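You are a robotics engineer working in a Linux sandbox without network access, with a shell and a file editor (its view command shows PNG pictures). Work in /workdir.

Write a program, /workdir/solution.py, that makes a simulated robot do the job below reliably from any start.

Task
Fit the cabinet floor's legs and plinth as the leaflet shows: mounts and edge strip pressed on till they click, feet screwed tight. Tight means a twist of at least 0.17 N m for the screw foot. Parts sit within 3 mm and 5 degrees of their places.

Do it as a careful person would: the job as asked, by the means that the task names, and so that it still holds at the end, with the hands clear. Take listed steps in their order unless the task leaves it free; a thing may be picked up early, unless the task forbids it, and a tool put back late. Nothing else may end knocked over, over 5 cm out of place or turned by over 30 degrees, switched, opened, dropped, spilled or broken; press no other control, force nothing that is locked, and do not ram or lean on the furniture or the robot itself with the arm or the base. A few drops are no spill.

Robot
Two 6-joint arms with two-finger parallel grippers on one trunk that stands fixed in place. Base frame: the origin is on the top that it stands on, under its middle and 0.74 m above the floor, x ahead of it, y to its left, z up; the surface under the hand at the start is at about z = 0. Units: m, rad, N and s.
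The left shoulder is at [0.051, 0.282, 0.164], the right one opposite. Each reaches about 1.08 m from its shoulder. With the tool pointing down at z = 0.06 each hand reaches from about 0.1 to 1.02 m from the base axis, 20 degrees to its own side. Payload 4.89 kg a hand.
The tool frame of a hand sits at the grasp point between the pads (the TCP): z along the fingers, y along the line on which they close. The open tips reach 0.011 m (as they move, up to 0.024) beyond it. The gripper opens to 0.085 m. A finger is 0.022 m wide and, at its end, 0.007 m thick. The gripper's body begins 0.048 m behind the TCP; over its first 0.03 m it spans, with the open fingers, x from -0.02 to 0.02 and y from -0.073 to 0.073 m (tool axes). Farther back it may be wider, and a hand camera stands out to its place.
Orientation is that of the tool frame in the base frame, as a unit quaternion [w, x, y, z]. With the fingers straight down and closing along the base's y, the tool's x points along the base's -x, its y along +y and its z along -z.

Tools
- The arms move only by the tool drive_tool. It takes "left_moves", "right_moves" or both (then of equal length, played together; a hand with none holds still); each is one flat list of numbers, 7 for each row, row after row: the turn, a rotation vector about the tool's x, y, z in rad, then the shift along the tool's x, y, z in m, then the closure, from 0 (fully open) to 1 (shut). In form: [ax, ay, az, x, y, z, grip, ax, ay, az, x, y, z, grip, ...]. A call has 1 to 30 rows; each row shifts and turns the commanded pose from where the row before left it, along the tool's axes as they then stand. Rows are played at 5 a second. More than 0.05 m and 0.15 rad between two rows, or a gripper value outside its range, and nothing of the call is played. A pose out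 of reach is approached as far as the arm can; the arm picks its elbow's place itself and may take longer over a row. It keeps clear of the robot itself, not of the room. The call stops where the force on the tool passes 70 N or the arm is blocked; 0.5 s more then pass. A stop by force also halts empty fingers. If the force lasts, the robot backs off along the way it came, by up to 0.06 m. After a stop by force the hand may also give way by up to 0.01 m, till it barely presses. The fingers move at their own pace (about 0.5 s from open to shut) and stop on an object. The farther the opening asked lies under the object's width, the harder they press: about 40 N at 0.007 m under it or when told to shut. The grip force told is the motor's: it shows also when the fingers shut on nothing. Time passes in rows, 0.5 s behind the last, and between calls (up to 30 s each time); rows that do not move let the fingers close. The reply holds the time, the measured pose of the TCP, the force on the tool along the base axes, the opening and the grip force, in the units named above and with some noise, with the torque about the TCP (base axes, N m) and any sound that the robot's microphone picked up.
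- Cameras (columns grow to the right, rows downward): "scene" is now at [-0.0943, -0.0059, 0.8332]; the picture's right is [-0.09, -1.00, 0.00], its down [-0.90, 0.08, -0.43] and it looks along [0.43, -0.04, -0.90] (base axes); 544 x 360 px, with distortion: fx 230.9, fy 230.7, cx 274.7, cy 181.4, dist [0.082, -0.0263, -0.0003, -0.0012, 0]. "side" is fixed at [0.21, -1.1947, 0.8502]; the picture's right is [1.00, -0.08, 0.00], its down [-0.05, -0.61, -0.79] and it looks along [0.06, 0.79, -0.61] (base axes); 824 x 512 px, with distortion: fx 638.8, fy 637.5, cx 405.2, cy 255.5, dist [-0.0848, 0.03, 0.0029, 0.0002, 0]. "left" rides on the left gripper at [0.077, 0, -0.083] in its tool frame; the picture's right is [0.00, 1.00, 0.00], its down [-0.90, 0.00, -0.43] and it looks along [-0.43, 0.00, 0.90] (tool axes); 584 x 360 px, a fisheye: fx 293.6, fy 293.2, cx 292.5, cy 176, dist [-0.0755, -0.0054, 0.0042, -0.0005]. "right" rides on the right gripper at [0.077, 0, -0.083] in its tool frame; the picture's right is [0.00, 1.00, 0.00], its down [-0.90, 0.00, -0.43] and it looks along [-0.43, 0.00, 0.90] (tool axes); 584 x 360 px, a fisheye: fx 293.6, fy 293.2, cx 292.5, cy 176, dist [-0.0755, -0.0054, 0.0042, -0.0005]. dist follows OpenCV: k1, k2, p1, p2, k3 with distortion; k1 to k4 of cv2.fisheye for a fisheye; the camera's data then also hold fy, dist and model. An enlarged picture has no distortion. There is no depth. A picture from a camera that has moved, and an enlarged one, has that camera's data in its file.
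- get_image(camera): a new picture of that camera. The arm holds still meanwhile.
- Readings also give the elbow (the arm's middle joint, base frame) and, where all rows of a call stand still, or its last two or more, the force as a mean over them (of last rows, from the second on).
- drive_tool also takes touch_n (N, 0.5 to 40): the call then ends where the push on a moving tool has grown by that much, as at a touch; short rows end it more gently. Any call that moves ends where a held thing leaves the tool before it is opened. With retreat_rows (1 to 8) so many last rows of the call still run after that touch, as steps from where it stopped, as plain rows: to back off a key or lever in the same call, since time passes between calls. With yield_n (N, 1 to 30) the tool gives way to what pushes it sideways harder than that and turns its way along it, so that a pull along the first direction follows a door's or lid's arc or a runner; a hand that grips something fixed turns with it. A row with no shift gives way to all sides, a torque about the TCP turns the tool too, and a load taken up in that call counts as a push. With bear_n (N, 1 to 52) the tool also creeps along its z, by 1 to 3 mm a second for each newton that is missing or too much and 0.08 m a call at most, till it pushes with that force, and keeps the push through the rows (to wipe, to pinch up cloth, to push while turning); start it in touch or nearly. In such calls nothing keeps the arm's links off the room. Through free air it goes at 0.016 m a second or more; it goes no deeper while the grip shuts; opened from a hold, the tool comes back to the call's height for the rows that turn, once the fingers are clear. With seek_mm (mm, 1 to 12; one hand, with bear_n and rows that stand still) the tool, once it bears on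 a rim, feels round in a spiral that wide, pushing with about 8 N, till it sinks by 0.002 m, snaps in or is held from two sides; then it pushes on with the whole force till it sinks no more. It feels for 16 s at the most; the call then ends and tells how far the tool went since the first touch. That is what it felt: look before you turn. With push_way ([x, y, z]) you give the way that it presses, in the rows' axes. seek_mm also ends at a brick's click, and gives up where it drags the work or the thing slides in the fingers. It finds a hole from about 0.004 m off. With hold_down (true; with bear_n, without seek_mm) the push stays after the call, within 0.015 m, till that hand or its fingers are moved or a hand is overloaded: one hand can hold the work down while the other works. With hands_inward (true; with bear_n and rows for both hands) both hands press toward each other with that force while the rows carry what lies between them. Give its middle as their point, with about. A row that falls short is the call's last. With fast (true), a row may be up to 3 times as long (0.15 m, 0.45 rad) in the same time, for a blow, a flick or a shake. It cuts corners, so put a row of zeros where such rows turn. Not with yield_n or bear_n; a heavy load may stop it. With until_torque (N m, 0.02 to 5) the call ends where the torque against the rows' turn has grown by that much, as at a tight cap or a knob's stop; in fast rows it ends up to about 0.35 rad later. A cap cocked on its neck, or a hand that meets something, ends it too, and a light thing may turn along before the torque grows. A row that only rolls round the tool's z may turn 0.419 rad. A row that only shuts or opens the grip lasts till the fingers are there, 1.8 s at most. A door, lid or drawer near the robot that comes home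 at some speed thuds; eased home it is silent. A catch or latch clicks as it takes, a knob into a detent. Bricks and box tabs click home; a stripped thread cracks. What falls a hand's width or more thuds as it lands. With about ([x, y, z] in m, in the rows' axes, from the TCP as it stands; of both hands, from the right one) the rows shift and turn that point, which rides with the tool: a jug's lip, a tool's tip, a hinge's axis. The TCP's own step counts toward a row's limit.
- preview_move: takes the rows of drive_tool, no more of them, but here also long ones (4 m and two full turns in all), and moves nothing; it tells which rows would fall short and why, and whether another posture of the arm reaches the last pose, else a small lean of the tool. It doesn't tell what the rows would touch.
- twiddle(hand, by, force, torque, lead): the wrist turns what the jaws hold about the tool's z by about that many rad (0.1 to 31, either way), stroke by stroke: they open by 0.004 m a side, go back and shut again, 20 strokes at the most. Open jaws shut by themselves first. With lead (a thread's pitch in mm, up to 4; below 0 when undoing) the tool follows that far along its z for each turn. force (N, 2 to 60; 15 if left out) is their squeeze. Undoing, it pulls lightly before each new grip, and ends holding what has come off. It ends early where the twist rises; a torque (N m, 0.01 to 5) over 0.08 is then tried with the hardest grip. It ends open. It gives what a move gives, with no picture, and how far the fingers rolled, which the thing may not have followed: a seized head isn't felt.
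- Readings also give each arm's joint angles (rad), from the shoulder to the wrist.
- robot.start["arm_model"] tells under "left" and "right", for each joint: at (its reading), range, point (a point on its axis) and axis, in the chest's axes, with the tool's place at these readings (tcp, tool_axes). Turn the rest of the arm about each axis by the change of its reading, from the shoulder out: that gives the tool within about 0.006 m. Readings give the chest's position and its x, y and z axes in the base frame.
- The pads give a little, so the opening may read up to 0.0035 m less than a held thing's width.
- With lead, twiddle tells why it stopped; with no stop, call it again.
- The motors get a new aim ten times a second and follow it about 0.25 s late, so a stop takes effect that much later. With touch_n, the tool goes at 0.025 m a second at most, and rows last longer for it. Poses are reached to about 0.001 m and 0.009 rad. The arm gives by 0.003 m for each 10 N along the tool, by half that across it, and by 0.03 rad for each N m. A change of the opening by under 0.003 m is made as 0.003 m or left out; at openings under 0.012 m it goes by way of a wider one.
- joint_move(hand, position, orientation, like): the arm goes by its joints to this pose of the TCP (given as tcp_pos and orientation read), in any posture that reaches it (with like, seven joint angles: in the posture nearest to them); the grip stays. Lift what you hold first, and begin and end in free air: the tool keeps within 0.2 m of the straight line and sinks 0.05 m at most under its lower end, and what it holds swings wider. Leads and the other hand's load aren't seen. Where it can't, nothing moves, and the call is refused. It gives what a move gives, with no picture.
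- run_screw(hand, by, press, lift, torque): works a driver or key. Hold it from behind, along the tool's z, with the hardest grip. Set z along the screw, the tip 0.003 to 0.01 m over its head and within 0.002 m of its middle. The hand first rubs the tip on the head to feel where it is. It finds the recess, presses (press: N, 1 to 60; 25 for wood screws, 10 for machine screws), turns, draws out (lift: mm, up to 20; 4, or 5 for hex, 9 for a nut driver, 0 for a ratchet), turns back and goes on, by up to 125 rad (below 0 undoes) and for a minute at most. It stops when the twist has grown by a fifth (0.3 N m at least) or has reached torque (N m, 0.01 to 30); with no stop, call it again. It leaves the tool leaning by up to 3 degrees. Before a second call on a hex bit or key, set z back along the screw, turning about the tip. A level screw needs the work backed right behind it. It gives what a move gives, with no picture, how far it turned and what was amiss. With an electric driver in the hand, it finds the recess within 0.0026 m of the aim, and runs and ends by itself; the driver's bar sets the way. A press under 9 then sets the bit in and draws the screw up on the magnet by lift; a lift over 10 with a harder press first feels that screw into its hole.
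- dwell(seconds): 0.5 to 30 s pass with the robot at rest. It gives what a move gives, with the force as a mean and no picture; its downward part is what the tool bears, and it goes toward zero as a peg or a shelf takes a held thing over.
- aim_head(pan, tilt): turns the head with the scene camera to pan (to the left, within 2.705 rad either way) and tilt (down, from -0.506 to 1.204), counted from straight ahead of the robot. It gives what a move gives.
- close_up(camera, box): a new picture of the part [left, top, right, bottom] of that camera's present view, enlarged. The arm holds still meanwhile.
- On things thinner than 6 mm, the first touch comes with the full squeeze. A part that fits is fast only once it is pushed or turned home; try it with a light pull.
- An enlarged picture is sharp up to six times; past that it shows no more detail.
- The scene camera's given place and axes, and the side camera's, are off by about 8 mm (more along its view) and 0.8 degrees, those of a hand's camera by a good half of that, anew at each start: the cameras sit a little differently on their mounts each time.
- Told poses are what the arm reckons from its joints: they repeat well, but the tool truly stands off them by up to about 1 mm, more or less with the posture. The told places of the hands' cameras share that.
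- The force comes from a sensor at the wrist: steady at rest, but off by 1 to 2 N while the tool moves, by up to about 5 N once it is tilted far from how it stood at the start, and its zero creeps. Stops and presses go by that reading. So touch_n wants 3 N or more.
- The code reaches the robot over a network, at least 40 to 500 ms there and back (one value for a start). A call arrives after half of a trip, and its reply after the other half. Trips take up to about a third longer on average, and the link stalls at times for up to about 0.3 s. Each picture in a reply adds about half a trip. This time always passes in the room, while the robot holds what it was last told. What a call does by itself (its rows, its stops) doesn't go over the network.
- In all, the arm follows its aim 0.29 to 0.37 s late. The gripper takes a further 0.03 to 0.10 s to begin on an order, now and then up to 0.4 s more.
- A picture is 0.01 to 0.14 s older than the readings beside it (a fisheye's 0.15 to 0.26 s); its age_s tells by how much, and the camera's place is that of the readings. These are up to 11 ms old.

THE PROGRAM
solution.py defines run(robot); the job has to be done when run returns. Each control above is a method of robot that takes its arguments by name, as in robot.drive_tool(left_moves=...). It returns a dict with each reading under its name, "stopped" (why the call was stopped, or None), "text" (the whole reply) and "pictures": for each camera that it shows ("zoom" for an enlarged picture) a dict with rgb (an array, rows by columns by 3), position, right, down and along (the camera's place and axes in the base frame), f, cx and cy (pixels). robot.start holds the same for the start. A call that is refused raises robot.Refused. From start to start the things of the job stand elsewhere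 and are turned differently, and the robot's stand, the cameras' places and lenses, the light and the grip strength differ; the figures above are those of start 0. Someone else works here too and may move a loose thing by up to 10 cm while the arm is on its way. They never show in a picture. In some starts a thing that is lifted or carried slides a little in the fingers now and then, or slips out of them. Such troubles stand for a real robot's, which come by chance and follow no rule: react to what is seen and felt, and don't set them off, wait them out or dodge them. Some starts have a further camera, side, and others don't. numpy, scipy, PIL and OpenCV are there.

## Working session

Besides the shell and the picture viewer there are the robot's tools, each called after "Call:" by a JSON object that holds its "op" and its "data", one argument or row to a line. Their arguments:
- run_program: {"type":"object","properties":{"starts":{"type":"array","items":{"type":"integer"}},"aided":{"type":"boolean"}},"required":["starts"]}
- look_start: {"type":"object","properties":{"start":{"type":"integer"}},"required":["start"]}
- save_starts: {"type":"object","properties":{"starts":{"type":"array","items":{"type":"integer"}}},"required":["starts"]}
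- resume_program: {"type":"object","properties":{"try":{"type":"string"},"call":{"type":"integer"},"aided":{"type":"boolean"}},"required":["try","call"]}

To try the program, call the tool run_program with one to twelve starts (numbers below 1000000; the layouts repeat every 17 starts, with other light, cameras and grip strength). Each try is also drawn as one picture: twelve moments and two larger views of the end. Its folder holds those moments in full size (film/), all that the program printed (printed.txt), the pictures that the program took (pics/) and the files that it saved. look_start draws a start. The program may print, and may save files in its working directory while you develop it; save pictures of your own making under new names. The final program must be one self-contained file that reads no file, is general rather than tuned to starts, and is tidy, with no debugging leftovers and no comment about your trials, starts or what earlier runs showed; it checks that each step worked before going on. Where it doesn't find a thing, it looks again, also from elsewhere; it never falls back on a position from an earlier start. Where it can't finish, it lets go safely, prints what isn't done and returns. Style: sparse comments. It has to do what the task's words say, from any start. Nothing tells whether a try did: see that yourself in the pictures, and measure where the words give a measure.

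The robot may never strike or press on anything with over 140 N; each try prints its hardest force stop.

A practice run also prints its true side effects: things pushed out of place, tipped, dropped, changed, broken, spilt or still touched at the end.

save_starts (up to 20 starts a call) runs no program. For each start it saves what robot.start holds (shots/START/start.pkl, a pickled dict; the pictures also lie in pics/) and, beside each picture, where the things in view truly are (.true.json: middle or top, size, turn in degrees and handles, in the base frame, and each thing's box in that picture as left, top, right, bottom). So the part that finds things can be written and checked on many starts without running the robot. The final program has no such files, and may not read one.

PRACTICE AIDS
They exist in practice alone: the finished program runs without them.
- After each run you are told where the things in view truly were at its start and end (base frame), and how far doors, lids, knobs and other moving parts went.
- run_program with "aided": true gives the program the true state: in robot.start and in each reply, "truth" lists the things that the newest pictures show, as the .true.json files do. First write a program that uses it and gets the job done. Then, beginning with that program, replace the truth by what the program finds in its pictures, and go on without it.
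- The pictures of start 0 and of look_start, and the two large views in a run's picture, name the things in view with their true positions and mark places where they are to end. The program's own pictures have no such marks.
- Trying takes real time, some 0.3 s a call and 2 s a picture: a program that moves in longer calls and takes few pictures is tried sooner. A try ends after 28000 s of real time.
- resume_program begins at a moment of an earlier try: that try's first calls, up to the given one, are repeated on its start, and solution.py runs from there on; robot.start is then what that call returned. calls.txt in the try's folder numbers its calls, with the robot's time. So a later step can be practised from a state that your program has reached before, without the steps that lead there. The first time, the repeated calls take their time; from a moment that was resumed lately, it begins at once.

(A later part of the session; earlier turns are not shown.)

```bash
cd /workdir; F='follow_panel|bear_n|touch_n|look '; for n in 161 169; do echo == $n; awk '/XDROP clip/{p=1} p' runs/062_start$n/log.txt | grep -vE "$F" | cut -c1-150 | head -42; done; echo == 163; grep -vE "$F" runs/062_start163/log.txt | grep -A4 -B4 XDROP | cut -c1-170
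```

```text
== 161
  550 #223 XDROP clip (335.8,-3.5,181.5) 0.036
  550 #223 seat SETBACK dropped on purpose
  552 #225 search clip True [2.0s]
  552 #225 next_move left clip (383.7,-46.1,31.2) cost 26.6 w44 lean 3,3 detour to (488.6,73.2,27.6) 
  559 #227 inspect err (-1.3,0.4,-0.3) yaw -0.6 tilt 0.9/0 
  559 #227 take False gap 58.1 
  559 #227 next_move left clip (383.7,-45.6,35.7) cost 1.7 w44 lean 1,0 FINAL to (278.4,55.7,26.5) 
  563 #229 inspect err (-0.9,0.5,-0.1) yaw -0.4 tilt 0.8/0 
  574 #233 take True gap 43.9 
  578 #235 XDROP clip (339.0,5.3,150.0) 0.036
  578 #235 seat SETBACK dropped on purpose
  580 #237 search clip True [2.4s]
  580 #237 next_move left clip (389.9,-45.2,36.7) cost 1.7 w44 lean 0,0 FINAL to (278.4,55.7,26.5) 
  588 #239 inspect err (-0.1,0.7,-1.0) yaw -0.2 tilt 0.4/0 
  599 #243 take True gap 43.9 
  610 #247 watch from (11.4,300.3,-101.9) in tool 
  610 #249 check_hold 0.72 err (1.2,0.4,-0.3) yaw -0.2 tilt 1.0/0 hold (0.1,-0.9,25.3) 
  614 #252 check_hold 0.73 err (1.4,0.3,-0.7) yaw -0.4 tilt 0.4/1 hold (-0.2,-0.9,25.5) 
  619 #254 XDROP clip (276.3,55.5,104.1) 0.036
  619 #254 seat SETBACK dropped on purpose
  624 #257 search clip True 
  640 #264 review board True err (0.2,0.2,-0.1) yaw -0.2 tilt 0.2/0 z [-0. -0.  1.] 
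  640 #264 next_move left clip (253.5,59.3,40.8) cost 6.4 w22 lean 28,50 detour to (587.6,427.1,50.5) 
  657 #269 review clip False err (-7.5,4.3,-29.2) yaw -89.4 tilt 89.9/14 z [-0.  1.  0.] 
  657 #269 inspect SETBACK a clip is not where it was
  657 #269 take SETBACK a clip is not where it was
  730 #292 search clip False [26.6s]
  751 #298 review board True err (0.8,0.7,-0.3) yaw -0.1 tilt 0.0/0 z [-0.  0.  1.] 
  751 #298 next_move right clip (556.0,286.4,13.6) cost 1.8 w44 lean 0,0 FINAL to (277.6,55.2,26.1) 
  759 #301 inspect err (0.7,0.2,-1.6) yaw 0.0 tilt 0.3/0 
  772 #306 XDROP clip (542.8,286.3,104.3) 0.036
  772 #306 take SETBACK dropped on purpose
  850 #329 search clip False [32.7s]
  850 #329 next_move right clip (543.6,286.5,14.7) cost 1.8 w44 lean 0,0 FINAL to (277.6,55.2,26.1) 
  861 #332 inspect err (0.8,-0.6,-0.4) yaw 0.0 tilt 0.5/0 
  872 #336 take True gap 43.9 
  885 #340 watch from (-54.7,248.4,-191.4) in tool 
  885 #342 check_hold 0.73 err (0.6,0.9,-0.4) yaw -0.1 tilt 0.3/0 hold (0.2,0.6,26.0) 
  889 #345 check_hold 0.75 err (0.2,0.2,-0.6) yaw -0.0 tilt 0.3/1 hold (0.4,1.0,25.8) 
  897 #347 lower (26.9) 
  905 #351 slide_on False h (26.2) 
  918 #356 watch from (-167.7,152.5,-74.0) in tool 
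== 169
  461 #204 XDROP clip (502.7,266.9,178.4) 0.0359
  461 #204 seat SETBACK dropped on purpose
  463 #206 search clip True 
  473 #212 review board True err (0.1,-0.6,-0.6) yaw -0.2 tilt 0.1/0 z [-0.  0.  1.] 
  473 #212 next_move right clip (631.0,-239.6,13.8) cost 1.9 w44 lean 0,0 FINAL to (390.7,-41.2,26.7) 
  480 #214 inspect err (-0.7,-0.1,-0.5) yaw -0.3 tilt 0.5/0 
  489 #218 take True gap 44.1 
  493 #220 XDROP clip (635.4,-228.8,185.2) 0.0359
  493 #220 seat SETBACK dropped on purpose
  500 #224 search clip True [4.6s]
  500 #224 next_move right clip (605.2,-234.4,14.6) cost 1.7 w44 lean 0,0 FINAL to (390.7,-41.2,26.7) 
  506 #226 inspect err (0.0,0.8,-0.5) yaw -0.4 tilt 0.6/0 
  516 #230 take True gap 44.1 
  526 #234 watch from (-32.7,298.8,-108.1) in tool 
  526 #236 check_hold 0.69 err (0.2,-0.9,0.5) yaw 1.0 tilt 0.6/0 hold (0.7,1.8,24.4) 
  528 #239 check_hold 0.70 err (0.2,-0.9,0.1) yaw 0.6 tilt 0.3/0 hold (0.6,1.9,24.5) 
  535 #241 lower (0.2) 
  535 #241 slide_on True h (0.2) 
  538 #244 fill ======== clip True loose 0 [10.1s]
  538 #244 next_move left clip (514.4,304.4,19.3) cost 22.4 w22 lean 9,9 detour to (615.9,460.4,21.9) 
  544 #246 inspect err (0.2,-1.4,0.0) yaw -1.0 tilt 89.8/90 
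  553 #250 take True gap 21.8 
  557 #252 XDROP clip (607.1,466.3,133.9) 0.014
  564 #256 search clip True [4.0s]
  564 #256 next_move left clip (565.3,450.7,14.5) cost 1.7 w44 lean 0,0 FINAL to (181.0,-34.7,27.5) 
  569 #258 inspect err (1.1,-0.2,-0.7) yaw -0.0 tilt 0.3/0 
  579 #262 take True gap 44.1 
  591 #265      l {} 28 p (181.5,-33.4,161.5) F [0.6, 0.2, 0.6] T [0.01, 0.08, -0.02] gap 0.048 q5 -0.585 HEARD thud 
  592 #266 XDROP clip (181.5,-33.4,161.5) 0.0359
  592 #266 seat SETBACK dropped on purpose
  660 #286 search clip True [41.8s]
  682 #293 review strip True err (-0.8,-0.1,-0.2) yaw -0.0 tilt 0.1/0 z [-0. -0.  1.] [2.5s]
  682 #293 next_move right clip (222.6,-24.6,36.7) cost 1.9 w44 lean 2,0 FINAL to (181.0,-34.7,27.5) 
  687 #295 inspect err (-0.0,-0.2,0.5) yaw 0.0 tilt 6.5/7 
  697 #299 take True gap 44.1 
  706 #303 watch from (-28.9,-300.8,-101.4) in tool 
  706 #305 check_hold 0.76 err (-0.3,0.4,0.3) yaw -0.4 tilt 1.1/1 hold (0.1,-0.6,26.1) 
  710 #307      r {} 2 p (181.4,-33.9,107.4) F [-0.2, -0.1, 0.2] T [0.02, -0.03, -0.01] gap 0.0386 q5 -0.614  stopped in row 2 (right hand): the held 
  710 #307 XDROP clip (181.4,-33.9,107.4) 0.0386
  710 #307 seat SETBACK dropped on purpose
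  719 #311 check_hold SETBACK a clip slipped out
  719 #311 recover SETBACK a clip slipped out
== 163
   75 #37 next_move right mount (182.1,-133.0,19.3) cost 3.6 w34 lean 20,43 detour to (231.1,-665.2,11.1) [2.8s]
  104 #40 inspect err (0.2,0.0,-0.7) yaw 0.3 tilt 95.5/95 
  112 #44 take True gap 33.6 
  123 #47      r {} 2 p (257.3,-642.5,118.3) F [0.0, -0.5, 0.4] T [0.02, 0.03, 0.07] gap 0.0256 q5 0.396 HEARD thud 
  123 #47 XDROP mount (257.3,-642.5,118.3) 0.0256
  199 #70 search mount False [41.5s]
  211 #74 review foot True err (0.8,0.0,-1.1) yaw 0.0 tilt 0.4/0 z [-0. -0.  1.] 
  211 #74 next_move right mount (183.9,-248.3,19.8) cost 4.1 w34 lean 10,64 detour to (234.8,-668.9,11.1) 
  219 #76 inspect err (-0.3,-0.3,-0.4) yaw 0.1 tilt 94.8/95 
--
  280 #109 click_in True h (0.2) 
  283 #112 fill ======== mount True loose 0 [48.0s]
  283 #112 next_move right mount (526.8,-458.3,19.4) cost 3.7 w34 lean 20,43 detour to (534.8,-651.1,11.1) 
  288 #114 inspect err (0.0,0.4,-0.3) yaw 0.3 tilt 95.0/95 
  297 #119 XDROP mount (533.2,-454.4,113.2) 0.0256
  297 #119 take SETBACK dropped on purpose
  393 #144 search mount False [55.1s]
  408 #150 review strip True err (-0.3,0.1,-0.1) yaw 0.3 tilt 0.4/0 z [ 0. -0.  1.] [2.6s]
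  417 #154 review clip True err (-0.1,-0.5,-1.2) yaw -0.0 tilt 0.1/0 z [ 0. -0.  1.] 
```

```bash
cd /workdir && wc -l src/*.py && ls runs | tail -30
```

```text
    89 src/a_geom.py
    77 src/b_solid.py
   190 src/c_arm.py
    97 src/d_kit.py
   111 src/e_view.py
   110 src/f_fit.py
   303 src/g_find.py
   268 src/h_robot.py
   147 src/i_survey.py
   227 src/j_plan.py
   209 src/k_carry.py
   565 src/l_job.py
  2393 total
058_start140
058_start142
058_start145
058_start147
059_start131
060_start131
061_start148
061_start149
061_start150
061_start151
061_start152
061_start153
061_start154
061_start155
061_start156
061_start157
061_start158
061_start159
062_start160
062_start161
062_start162
062_start163
062_start164
062_start165
062_start166
062_start167
062_start168
062_start169
062_start170
062_start171
```

```bash
cd /workdir && cat src/l_job.py
```

```text
# ---------------------------------------------------------------- the job

TIGHT, HEAD = 0.23, 0.0516
PLINTH, STRIP_SEAT = np.array([0, -0.0902, 0.0083]), 0.066
SLIDING = np.array([0.003, 0.003, 0.05, 0.005, 0.005, 0.0008])
TIPPING = np.array([0.03, 0.003, 0.005, 0.003, 0.002, 0.0007])


class Slot:
    """A part's place in the panel's frame; entry is how far above it the part first meets its mate."""

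    def __init__(self, kind, place, entry, spins):
        self.kind, self.entry, self.part, self.done = kind, entry, None, False
        self.turned, self.pops, self.views = 0.0, None, []
        self.places = [shift(*place) @ spin(2 * math.pi * k / spins) for k in range(spins)]
        self.place = self.places[0]


class Job(Carrier):
    def __init__(self, robot):
        super().__init__(robot)
        self.board, self.strip = Slot(BOARD, PLINTH, 0.0265, 2), Slot(STRIP, PLINTH + STRIP_SEAT * Z, 0.0125, 2)
        self.feet = [Slot(FOOT, (x, y, 0.034), 0.016, 24) for x, y in SEATS]
        self.steps = [[Slot(MOUNT, (x, y, 0), 0.011, 2) for x, y in SEATS],
                      [Slot(CLIP, (x, y, 0.0045), 0.0455, 1) for x, y in SEATS[:2]],
                      self.feet, [self.board], [self.strip]]
        self.slots = [slot for step in self.steps for slot in step]
        self.upright, self.regrips, self.hitches = False, 0, (Setback, robot.Refused, ValueError, LookupError)

    @property
    def up(self):
        return self.panel.T[:3, 2]

    def assembly(self):
        return [self.panel] + [slot.part for slot in self.slots if slot.part]

    def loose(self, *kinds):
        return [t for t in self.things if t.kind in kinds and t not in self.assembly()]

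    def arrange(self):
        for slot in self.slots:
            if slot.part:
                slot.part.T = self.panel.T @ slot.place

    def follow_panel(self, views):
        body, before = [t for t in self.assembly() if t.kind in (PANEL, MOUNT, FOOT)], self.panel.T
        for reach in 0.005, 0.015:
            score = support(fit(body, views, self.blockers(body), SLIDING, reach))
            if score < 0.6:
                self.panel.T = before
            self.arrange()
            if score >= 0.6:
                return True
        return False

    def find_panel(self):
        """Looks for the panel from farther off; tells whether it was found."""
        self.views = []
        for _ in range(2):
            self.look(self.panel.T[:3, 3] + 0.04 * Z, 0.38, unlike=self.views, but=self.assembly())
        if self.follow_panel(self.views):
            return True
        for seen in find(PANEL, self.views, self.top, [t for t in self.things if t not in self.assembly()], 1)[:1]:
            self.panel.T = min(seen.T, seen.T @ spin(math.pi), key=lambda T: apart(T, self.panel.T)[1])
            self.arrange()
        return self.follow_panel(self.views)

    def track(self, views):
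        """Follows the panel, which slides a little whenever it is worked on; tells whether the views were enough."""
        if self.follow_panel(views):
            return True
        if not self.find_panel():
            raise Setback("the panel was not found")
        return False

    def low_side(self, afresh):
        """The side to which the panel tips, in its own frame, or None if it lies level."""
        if afresh:
            self.views, body = [], self.assembly()
            for _ in range(3):
                self.look(self.panel.centre(), 0.3, unlike=self.views, but=body)
            for reach in 0.01, 0.004:
                fit(body, self.views, self.blockers(body), LOOSE, reach)
            self.track(self.views)
        side = min((X, -X, Y, -Y), key=lambda way: self.panel.T[2, :3] @ way)
        return side if self.panel.T[2, :3] @ side < -0.012 else None

    def free_slide(self, side):
        """The longest shift of the panel away from one of its sides that leaves room for the other things."""
        rim = np.vstack([t.kind.balls(t.T) for t in self.assembly()])[:, :3]
        solids = self.blockers(self.assembly()) + self.fixtures + POST + [s for h in self.hands for s in h.base()]
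        small = [s for t in self.loose(MOUNT, CLIP, FOOT) for s in t.solids()]
        ways = [far * spin(yaw_of(self.panel.T) + turn)[:3, :3] @ -side
                for far in (0.08, 0.06, 0.045) for turn in (0, 0.15, -0.15, 0.3, -0.3)]
        return next((way for way in ways if gaps(small, rim + way).min() > 0.03
                     and min(gaps(solids, rim + t * way).min() for t in (0.5, 1)) > 0.002), None)

    def level_panel(self):
        """A panel that tips over the mat's edge is pushed onto the mat, for the plinth needs it level."""
        for afresh in False, True:
            side = self.low_side(afresh)
            way = None if side is None else self.free_slide(side)
            if way is None:
                return
        edge, gap = side * (0.169, 0.119, 0) - 0.01 * Z, 0.008 * unit(way)
        tips = Grasps(PANEL, 0.06, [(edge, 90 * abs(side[0]), lean, 0, 0) for lean in (0, 12, -12, 24, -24)])
        hand, T = self.reach(self.panel, tips, [self.panel.T, moved(self.panel.T, way / 2)])
        if hand.feel(T, 5):
            raise Setback("the fingers met something beside the panel")
        hand.feel(moved(T, gap + way), 30)
        slid = hand.T[:3, 3] - T[:3, 3] - gap
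        self.panel.T, hand.exit = moved(self.panel.T, slid), moved(hand.exit, slid)
        self.arrange()
        hand.move(moved(T, slid), 0.004)
        hand.leave()
        self.low_side(True)

    def track_plinth(self, hands):
        """Measures how the board stands in its clips, which can tip outward; the strip's place follows it."""
        slots, trials, views = [slot for slot in (self.board, self.strip) if slot.part], [], []
        for _ in range(2):
            views += filter(None, [self.look(slots[-1].part.centre(), 0.28, hands, views, self.assembly())])
        self.track(views)
        blockers, foot = self.blockers([slot.part for slot in slots]), self.panel.T @ shift(*PLINTH)
        for lean in -0.03, 0.02, 0.07, 0.12, 0.17:
            T = foot @ pose(rot(X * lean))
            body = [Thing(BOARD, T), Thing(STRIP, T @ shift(z=STRIP_SEAT))][:len(slots)]
            score = support(fit(body, views, blockers, TIPPING, 0.004, self.panel.T[:3, :3]))
            trials.append((score - 10 * max(body[0].T[:3, 2] @ self.panel.T[:3, 1] - 0.015, 0), body))
        score, body = ranked(trials)[0]
        if find_ends(body, views, blockers) > 0.003:
            score = support(fit(body, views, blockers, TIPPING, 0.004, self.panel.T[:3, :3]))
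        if score < 0.5:
            raise Setback("the plinth is not in its clips")
        self.board.place = inv(self.panel.T) @ body[0].T
        self.strip.places = [self.board.place @ shift(z=STRIP_SEAT) @ spin(turn) for turn in (0, math.pi)]
        self.strip.place = self.strip.places[0]
        self.arrange()
        return score

    # ------------------------------------------------------------ joining

    def line_up(self, hand, slot, target):
        """Brings the held part to just above its place, correcting by eye."""
        slot.place = min(slot.places, key=lambda place: apart(self.panel.T @ place, target)[1])
        goal = lambda height: self.panel.T @ shift(z=height) @ slot.place @ inv(hand.hold)
        self.go(hand, goal(slot.entry + 0.06), [goal(0)])
        if not self.track([hand.picture()]):
            self.go(hand, goal(slot.entry + 0.06), [goal(0)])
        hand.exit = hand.T
        hand.feel(goal(slot.entry + 0.025), 6, 0.005)
        watchers = self.watch(hand, slot.views)
        for _ in range(4):
            views = [h.picture() for h in watchers]
            self.follow_panel(views)
            self.check_hold(hand, views)
            T = goal(slot.entry + 0.007)
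            if np.isnan(hand.solve(goal(0))[0, 0]) or not self.fits(hand, T, []):
                raise Setback(f"the {slot.kind.name} has shifted too far in the fingers")
            dist, angle = apart(hand.T, T)
            hand.move(T, 0.01)
            if dist < 0.0015 and angle < 0.03:
                break
        slot.views = slot.views[-3:] + views[1:]
        self.make_room(hand, hand.solve(goal(0)))
        hand.zero()

    def height(self, hand, slot):
        """How far the held part is above its place."""
        return (inv(self.panel.T @ slot.place) @ hand.T @ hand.hold)[2, 3]

    def lower(self, hand, slot, height, force=5):
        hand.feel(moved(hand.T, self.up * (height - self.height(hand, slot))), force, 0.003)
        return self.height(hand, slot)

    def sink(self, hand, slot, height, **options):
        """Presses lightly until the held part is down at a height or sinks no more."""
        before = self.height(hand, slot)
        for _ in range(6):
            hand.press(10, -self.up, **options)
            now = self.height(hand, slot)
            if now < height or now > before - 0.002:
                return now
            before = now
        return before

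    def click_in(self, hand, slot):
        self.lower(hand, slot, slot.entry - 0.004)
        snaps = self.state["snaps"]
        if self.sink(hand, slot, 0.005) > slot.entry - 0.004:
            hand.press(20, -self.up, seek_mm=4)
        for force in 32, 42, 52:
            if self.state["snaps"] == snaps and -0.004 < self.height(hand, slot) < slot.entry - 0.003:
                hand.press(force, -self.up, 8)
        hand.relax()
        return self.state["snaps"] > snaps

    def cap(self, hand, slot):
        """A strip that stays high rests on the board with its side; one that sinks half way, with its end wall."""
        self.lower(hand, slot, slot.entry - 0.004)
        if self.sink(hand, slot, 0.0025, yield_n=2) > 0.007:
            hand.press(12, -self.up, seek_mm=4)
            self.sink(hand, slot, 0.0025, yield_n=2)
        if self.height(hand, slot) > 0.0025:
            return False
        self.bear_on_strip(hand, [32])
        hand.hold = inv(hand.T) @ moved(hand.T @ hand.hold, -self.up * self.height(hand, slot))
        return True

    def slide_on(self, hand, slot):
        if self.lower(hand, slot, -0.001) > 0.002 and self.sink(hand, slot, 0.002) > slot.entry - 0.004:
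            hand.press(12, -self.up, seek_mm=3)
        if 0.002 < self.height(hand, slot) < slot.entry - 0.004:
            self.sink(hand, slot, 0.002)
        hand.relax()
        return self.height(hand, slot) < 0.003

    def drop_in(self, hand, slot):
        """A foot is let go just above its thread, which would jerk the mount loose if the foot were held."""
        return self.lower(hand, slot, 0.0138, 4) < 0.0148

    def seat(self, hand, slot, target):
        engage = {MOUNT: self.click_in, CLIP: self.slide_on, FOOT: self.drop_in, BOARD: self.slide_on, STRIP: self.cap}
        for _ in range(3):
            self.line_up(hand, slot, target)
            if engage[slot.kind](hand, slot):
                break
            hand.relax()
            hand.leave()
            if slot.kind is STRIP:
                self.track_plinth([hand.other])
        else:
            raise Setback(f"a {slot.kind.name} did not go in")
        slot.part, slot.done, hand.load = hand.load, slot.kind is not FOOT, None
        if slot.kind is FOOT:
            slot.place, slot.turned = shift(z=0.012) @ slot.place, 0.0
        if slot.kind is STRIP and self.unsnapped() <= 0:
            self.straighten(hand)
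        else:
            hand.relax()
        self.withdraw(hand)

    def withdraw(self, hand):
        self.arrange()
        self.let_go(hand)
        self.track([hand.picture()])

    # ------------------------------------------------------------ the plinth

    def bear_on_strip(self, hand, forces):
        """Pushes the strip toward the bases of the mounts; a push straight down would lever them out."""
        snaps, aim = self.state["snaps"], (0, SEATS[0][1] - 0.017, 0)
        way = unit(apply(self.panel.T, aim) - apply(self.panel.T @ self.strip.place, (0, 0, 0.015)))
        for force in forces:
            if self.state["snaps"] == snaps:
                hand.press(force, way, 8, yield_n=2)
        if self.state["snaps"] > snaps:
            self.strip.pops = self.state["pops"]
        hand.press(2, -self.up, 8, yield_n=2)

    def press_strip(self):
        """Presses the strip home with the fingertips; if it has never clicked, it is taken off and put on anew."""
        self.track_plinth(self.hands)
        slot = self.strip
        tips = Grasps(STRIP, 0, [((x, 0, 0.019), a, 0, 0, 12 * abs(x)) for x in (0, 0.03, -0.03) for a in (0, 90)])
        hand, T = self.reach(slot.part, tips, [slot.part.T])
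        if hand.feel(moved(T, -0.01 * Z), 4, 0.003):
            self.bear_on_strip(hand, [12, 32, 42])
        hand.leave()
        if slot.pops is None and self.unsnapped() > 0:
            self.track_plinth(self.hands)
            hand, target = self.grip_strip(), slot.part.T
            hand.load, hand.origin, slot.part, slot.done = slot.part, self.homes[STRIP], None, False
            hand.leave()
            self.track_plinth([hand.other])
            self.seat(hand, slot, target)

    def grip_strip(self):
        strip = self.strip.part
        move = self.moves(strip, [strip.T], LIFT, True)[0]
        if not move:
            raise NoWay("there is no room to grip the plinth")
        hand, T = move.hand, strip.T @ move.grasp @ shift(z=0.004)
        hand.opening = move.opening
        self.go(hand, T @ shift(z=-STAND_OFF), [T])
        self.close_on(hand, strip, T, move.width)
        return hand

    def straighten(self, hand):
        """Draws the gripped plinth outward until the clips' rings bear on the mounts, and eases its weight onto
        them there; let go in any other way, it tips the clips."""
        hand.exit = hand.T @ shift(z=-STAND_OFF)
        end = spin(math.pi * ((self.panel.T[:3, 0] @ (hand.T @ hand.hold)[:3, 0]) < 0))
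        grasp = shift(z=STRIP_SEAT) @ end @ inv(hand.hold)
        goal = lambda out, lean: self.panel.T @ shift(*PLINTH + (0, -out, 0.0025)) @ pose(rot(X * -lean)) @ grasp
        self.make_room(hand, hand.solve([goal(0, 0), goal(0.003, 0.05)]))
        hand.move(goal(0, 0), 0.001, 3)
        hand.zero()
        hand.move(goal(0.003, 0.05), 0.001)
        hand.move(goal(0.003, 0.025), 0.001, 3)
        down = hand.T[:3, :3].T @ -self.up
        for _ in range(15):
            if hand.push() @ down < -2.6:
                break
            hand.rows([(0, 0, 0, *0.0004 * down)] + [np.zeros(6)] * 3)

    def true_up(self):
        """Checks, strictly at first, that the plinth stands upright and centred, and grips it again if it does not."""
        self.track_plinth(self.hands)
        off = np.linalg.norm((self.strip.place[:3, 3] - PLINTH - STRIP_SEAT * Z) * (2, 1, 1))
        self.upright = off < 0.003 + 0.0003 * self.regrips and apart(self.board.place, np.eye(4))[1] < 0.032
        if not self.upright:
            self.regrips += 1
            hand = self.grip_strip()
            self.straighten(hand)
            self.withdraw(hand)

    # ------------------------------------------------------------ the feet

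    def free_arc(self, hand, foot, T, depth):
        """Postures along the longest tightening stroke about a tool pose that is free down to a depth."""
        rolls = np.linspace(hand.high[5], hand.low[5], 60)[::hand.sign]
        levels = [np.fmax(*hand.solve([moved(T, Z * -down) @ spin(a) for a in (0, 1)])) for down in (0, depth)]
        postures = np.repeat(np.array(levels)[:, None], 60, 1)
        postures[..., 5] = rolls
        free = (hand.clearance(postures, self.solids(hand, [foot]), hand_balls(0.064)).reshape(2, -1) > 0.004).all(0)
        edges = np.flatnonzero(np.diff(np.r_[0, free, 0])).reshape(-1, 2)
        first, last = max(edges, key=lambda e: e[1] - e[0], default=(0, 0))
        return postures[0, first:last]

    def hover(self, foot, depth, turning):
        """Brings a hand straight above a foot in its mount; returns it, its free stroke and its grip on the head."""
        grasp = self.grasps[FOOT][0].T[0]
        arcs = [(self.free_arc(hand, foot, foot.T @ grasp, depth), hand) for hand in self.hands]
        arc, hand = max(arcs, key=lambda a: len(a[0]) - 2 * np.abs(a[0][:1] - a[1].q)[:, :3].sum())
        if len(arc) < (8 if turning else 1):
            raise NoWay("there is no room to grip a foot")
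        postures = arc[1:-1:6] if turning else arc[len(arc) // 2:][:1]
        grasp = inv(foot.T) @ hand.tool(postures[0])
        hand.opening = 0.066
        self.go(hand, foot.T @ grasp @ shift(z=-0.055), [hand.tool(q) for q in postures])
        if not self.track([hand.picture()]):
            raise Setback("the panel was not where it had been")
        return hand, arc, foot.T @ grasp

    def screw(self, slot):
        """A foot that has not been turned yet counts as loose until it is felt in its mount."""
        foot, fresh = slot.part, slot.turned == 0
        hand, arc, T = self.hover(foot, 0.015, True)
        slot.part = None if fresh else foot
        self.close_on(hand, foot, T, HEAD)
        slot.part = foot
        while not self.stroke(hand, slot, hand.sign * (hand.q[5] - arc[-1, 5])):
            if slot.turned > 24:
                slot.part = None if fresh and T[2, 3] - hand.T[2, 3] < 0.003 else foot
                raise Setback("a foot turns without getting tight")
            spring = hand.push() * GIVE * Z
            hand.grip(0.064)
            hand.rows([(0, 0, 0, *spring)])
            hand.roll(hand.sign * (hand.q[5] - arc[0, 5]), rest=1)
            hand.grip(HEAD - SQUEEZE)
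        slot.place, slot.done = shift(z=0.034 - slot.place[2, 3]) @ slot.place, True
        self.withdraw(hand)

    def stroke(self, hand, slot, angle):
        """Turns the gripped foot by up to an angle, slowly near the end of its thread; tells whether it is tight.
        The push is kept until the fingers open, so that the mount cannot rise."""
        angle = min(angle, max(24.1 - slot.turned, 0.5))
        fast = float(np.clip(17.0 - slot.turned, 0, max(angle, 0)))
        for part, step, force in (fast, 0.25, 8), (angle - fast, 0.08, 10):
            if part > 0.05:
                before = hand.q[5]
                stopped = hand.roll(part, step, bear_n=force, until_torque=0.16)
                slot.turned += hand.sign * (before - hand.q[5])
                if stopped and self.tighten(hand):
                    return True
        return False

    def tighten(self, hand):
        twists = []
        for _ in range(7):
            hand.roll(0.04, 0.02, 2, bear_n=10)
            twists.append(hand.twist())
            if len(twists) > 2 and np.mean(twists[-3:]) > TIGHT:
                return True
        return False

    def unsnapped(self):
        fitted = sum(slot.done for slot in self.slots if slot.kind in (MOUNT, STRIP))
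        return fitted - self.state["snaps"] + self.state["pops"]

    def relatch(self, slot):
        """A mount that has popped takes again once the fingers, reaching past its foot, lift it and push it home."""
        hand, _, T = self.hover(slot.part, 0.04, False)
        hand.exit = hand.T
        hand.move(T @ shift(z=-0.01))
        hand.feel(T @ shift(z=0.04), 4)
        hand.zero()
        hand.grip(HEAD - SQUEEZE)
        hand.move(moved(hand.T, 0.0035 * self.up), 0.001, 3)
        for force in 8, 18, 25, 32:
            if self.unsnapped() > 0 or force < 10:
                hand.press(force, -self.up, 6, yield_n=1)
        hand.press(2, -self.up, 6, yield_n=1)
        slot.pops = self.state["pops"]
        hand.grip(0.07, 2)
        hand.move(T)
        self.withdraw(hand)

    def secure(self, near):
        """Goes over the push fits, the nearest first, until as many have snapped home as there should be."""
        for slot in sorted(self.feet + [self.strip], key=lambda slot: apart(slot.place, near.place)[0]):
            if slot.done and self.unsnapped() > 0 and slot.pops != self.state["pops"]:
                self.press_strip() if slot is self.strip else self.relatch(slot)

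    # ------------------------------------------------------------ the order of work

    def carry(self, move, slot):
        if not self.take(move):
            return False
        if move.sequel:
            self.hand_over(move)
            move = move.sequel
        if move.final:
            self.seat(move.hand, slot, move.target)
        else:
            self.set_down(move.hand, move.target)
        return True

    def next_move(self, slot):
        """The move that brings a part nearer to a slot, or else one that gets another part out of the way."""
        things, rise = self.loose(slot.kind), slot.entry + 0.06
        targets = [self.panel.T @ place for place in slot.places]
        others = self.loose(MOUNT, CLIP, FOOT, STRIP)
        space = np.vstack([slot.kind.balls(moved(targets[0], Z * up))[:, :3] for up in (0, 0.02, 0.04)])
        for thing in others:
            on_panel = self.panel.solids()[0].distance(thing.centre() * (1, 1, 0.3)) < 0
            if on_panel or gaps(thing.solids(), space).min() < 0.005:
                return self.plan([thing], targets, rise) if thing in things else self.detour(thing, [], rise)
        move = self.plan(things, targets, rise)
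        places = np.array([t.centre() for t in things] + [targets[0][:3, 3]])
        nearest = sorted(others, key=lambda t: gaps(t.solids(), places, most=0.3).min())[:6]
        for thing in [] if move else nearest + self.loose(BOARD):
            self.things.remove(thing)
            helps = thing not in things and self.plan(things, targets, rise)
            self.things.append(thing)
            move = helps and self.detour(thing, [], rise)
            if move:
                break
        return move

    def free_strip(self):
        """Moves the strip early if the board, once it is fitted, would make it hard to pick up."""
        board = Thing(BOARD, self.panel.T @ self.board.place @ pose(rot(X * 0.12), (0, -0.004, 0)))
        targets, rise = [board.T @ shift(z=STRIP_SEAT) @ spin(turn) for turn in (0, math.pi)], self.strip.entry + 0.06
        for _ in range(3):
            strip = self.locate(STRIP)[0]
            self.things.append(board)
            costs = [move.cost for move in self.moves(strip, targets, rise, True) if move]
            self.things.remove(board)
            move = min(costs, default=9) > 2.6 and self.detour(strip, targets, rise, [board])
            if not move or self.carry(move, self.strip):
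                break

    def locate(self, kind):
        """The loose things of a kind, once whatever has gone missing or may have been disturbed has been looked at."""
        if not self.loose(kind) and not self.lost:
            self.lost.append((kind, self.panel.centre()))
        for _ in range(12):
            doubted = [t for t in self.loose(MOUNT, CLIP, FOOT, *LONG) if t.doubted]
            if self.lost:
                self.search(*self.lost.pop())
            elif doubted:
                self.review(doubted[0], [])
        if not self.loose(kind):
            raise Setback(f"a {kind.name} was not found")
        return self.loose(kind)

    def advance(self, slot):
        """Makes one move toward filling a slot."""
        if not slot.part:
            things = self.locate(slot.kind)
            move = self.next_move(slot)
            if not move:
                for thing in things:
                    thing.doubted = True
                raise NoWay(f"no way was found to move a {slot.kind.name}")
            self.carry(move, slot)
        if slot.part and not slot.done:
            self.screw(slot)

    def persist(self, action, finished=None, tries=3):
        """Repeats an action, recovering from setbacks, until it has led to its end or else has run through once."""
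        for _ in range(tries):
            if finished and finished():
                break
            try:
                self.recover()
                action()
                if not finished:
                    break
            except self.hitches as hitch:
                print(f"Setback: {hitch}")

    def fill(self, slot):
        """Fits a part, and does so again if the check has taken it off."""
        for _ in range(3):
            self.persist(lambda: self.advance(slot), lambda: slot.done, 10)
            if not slot.done:
                return False
            self.check(slot)
            if slot.done:
                return True
        return False

    def check(self, slot):
        """Makes good what the last step may have disturbed."""
        for _ in range(3 if self.strip.done else 1):
            self.persist(lambda: self.secure(slot), lambda: self.unsnapped() <= 0)
            if self.strip.done:
                self.upright = False
                self.persist(self.true_up, lambda: self.upright, 7)
            elif self.board.done:
                self.persist(lambda: self.track_plinth(self.hands))
            if self.unsnapped() <= 0:
                break

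    def work(self):
        self.persist(self.survey)
        for step in self.steps if self.homes else []:
            if not self.board.done:
                self.persist(self.level_panel)
            if self.board in step:
                self.persist(self.free_strip)
            away = lambda slot: min(np.linalg.norm((self.panel.T @ slot.place)[:3, 3] - h.shoulder) for h in self.hands)
            if not all(self.fill(slot) for slot in sorted(step, key=away, reverse=True)):
                return

    def finish(self):
        """Folds the arms up; a thing for which no free place is found is lowered where it is."""
        self.persist(self.recover)
        for hand in self.hands:
            if hand.load:
                hand.zero()
                hand.feel(moved(hand.T, -Z * hand.T[2, 3]), 4)
                self.let_go(hand)
        for hand in self.hands:
            self.persist(lambda: self.park(hand))

    def faults(self):
        faults = [f"a {slot.kind.name} is not fitted" for slot in self.slots if not slot.done]
        faults += ["a mount or the strip has not clicked home"] * (self.unsnapped() > 0)
        return faults + ["the plinth does not stand true"] * (self.strip.done and not self.upright)


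def run(robot):
    job = Job(robot)
    for part in job.work, job.finish:
        try:
            part()
        except job.hitches as hitch:
            print(f"Stopped: {hitch}")
    print("Not done: " + "; ".join(job.faults()) if job.faults() else "All parts are fitted.")
```

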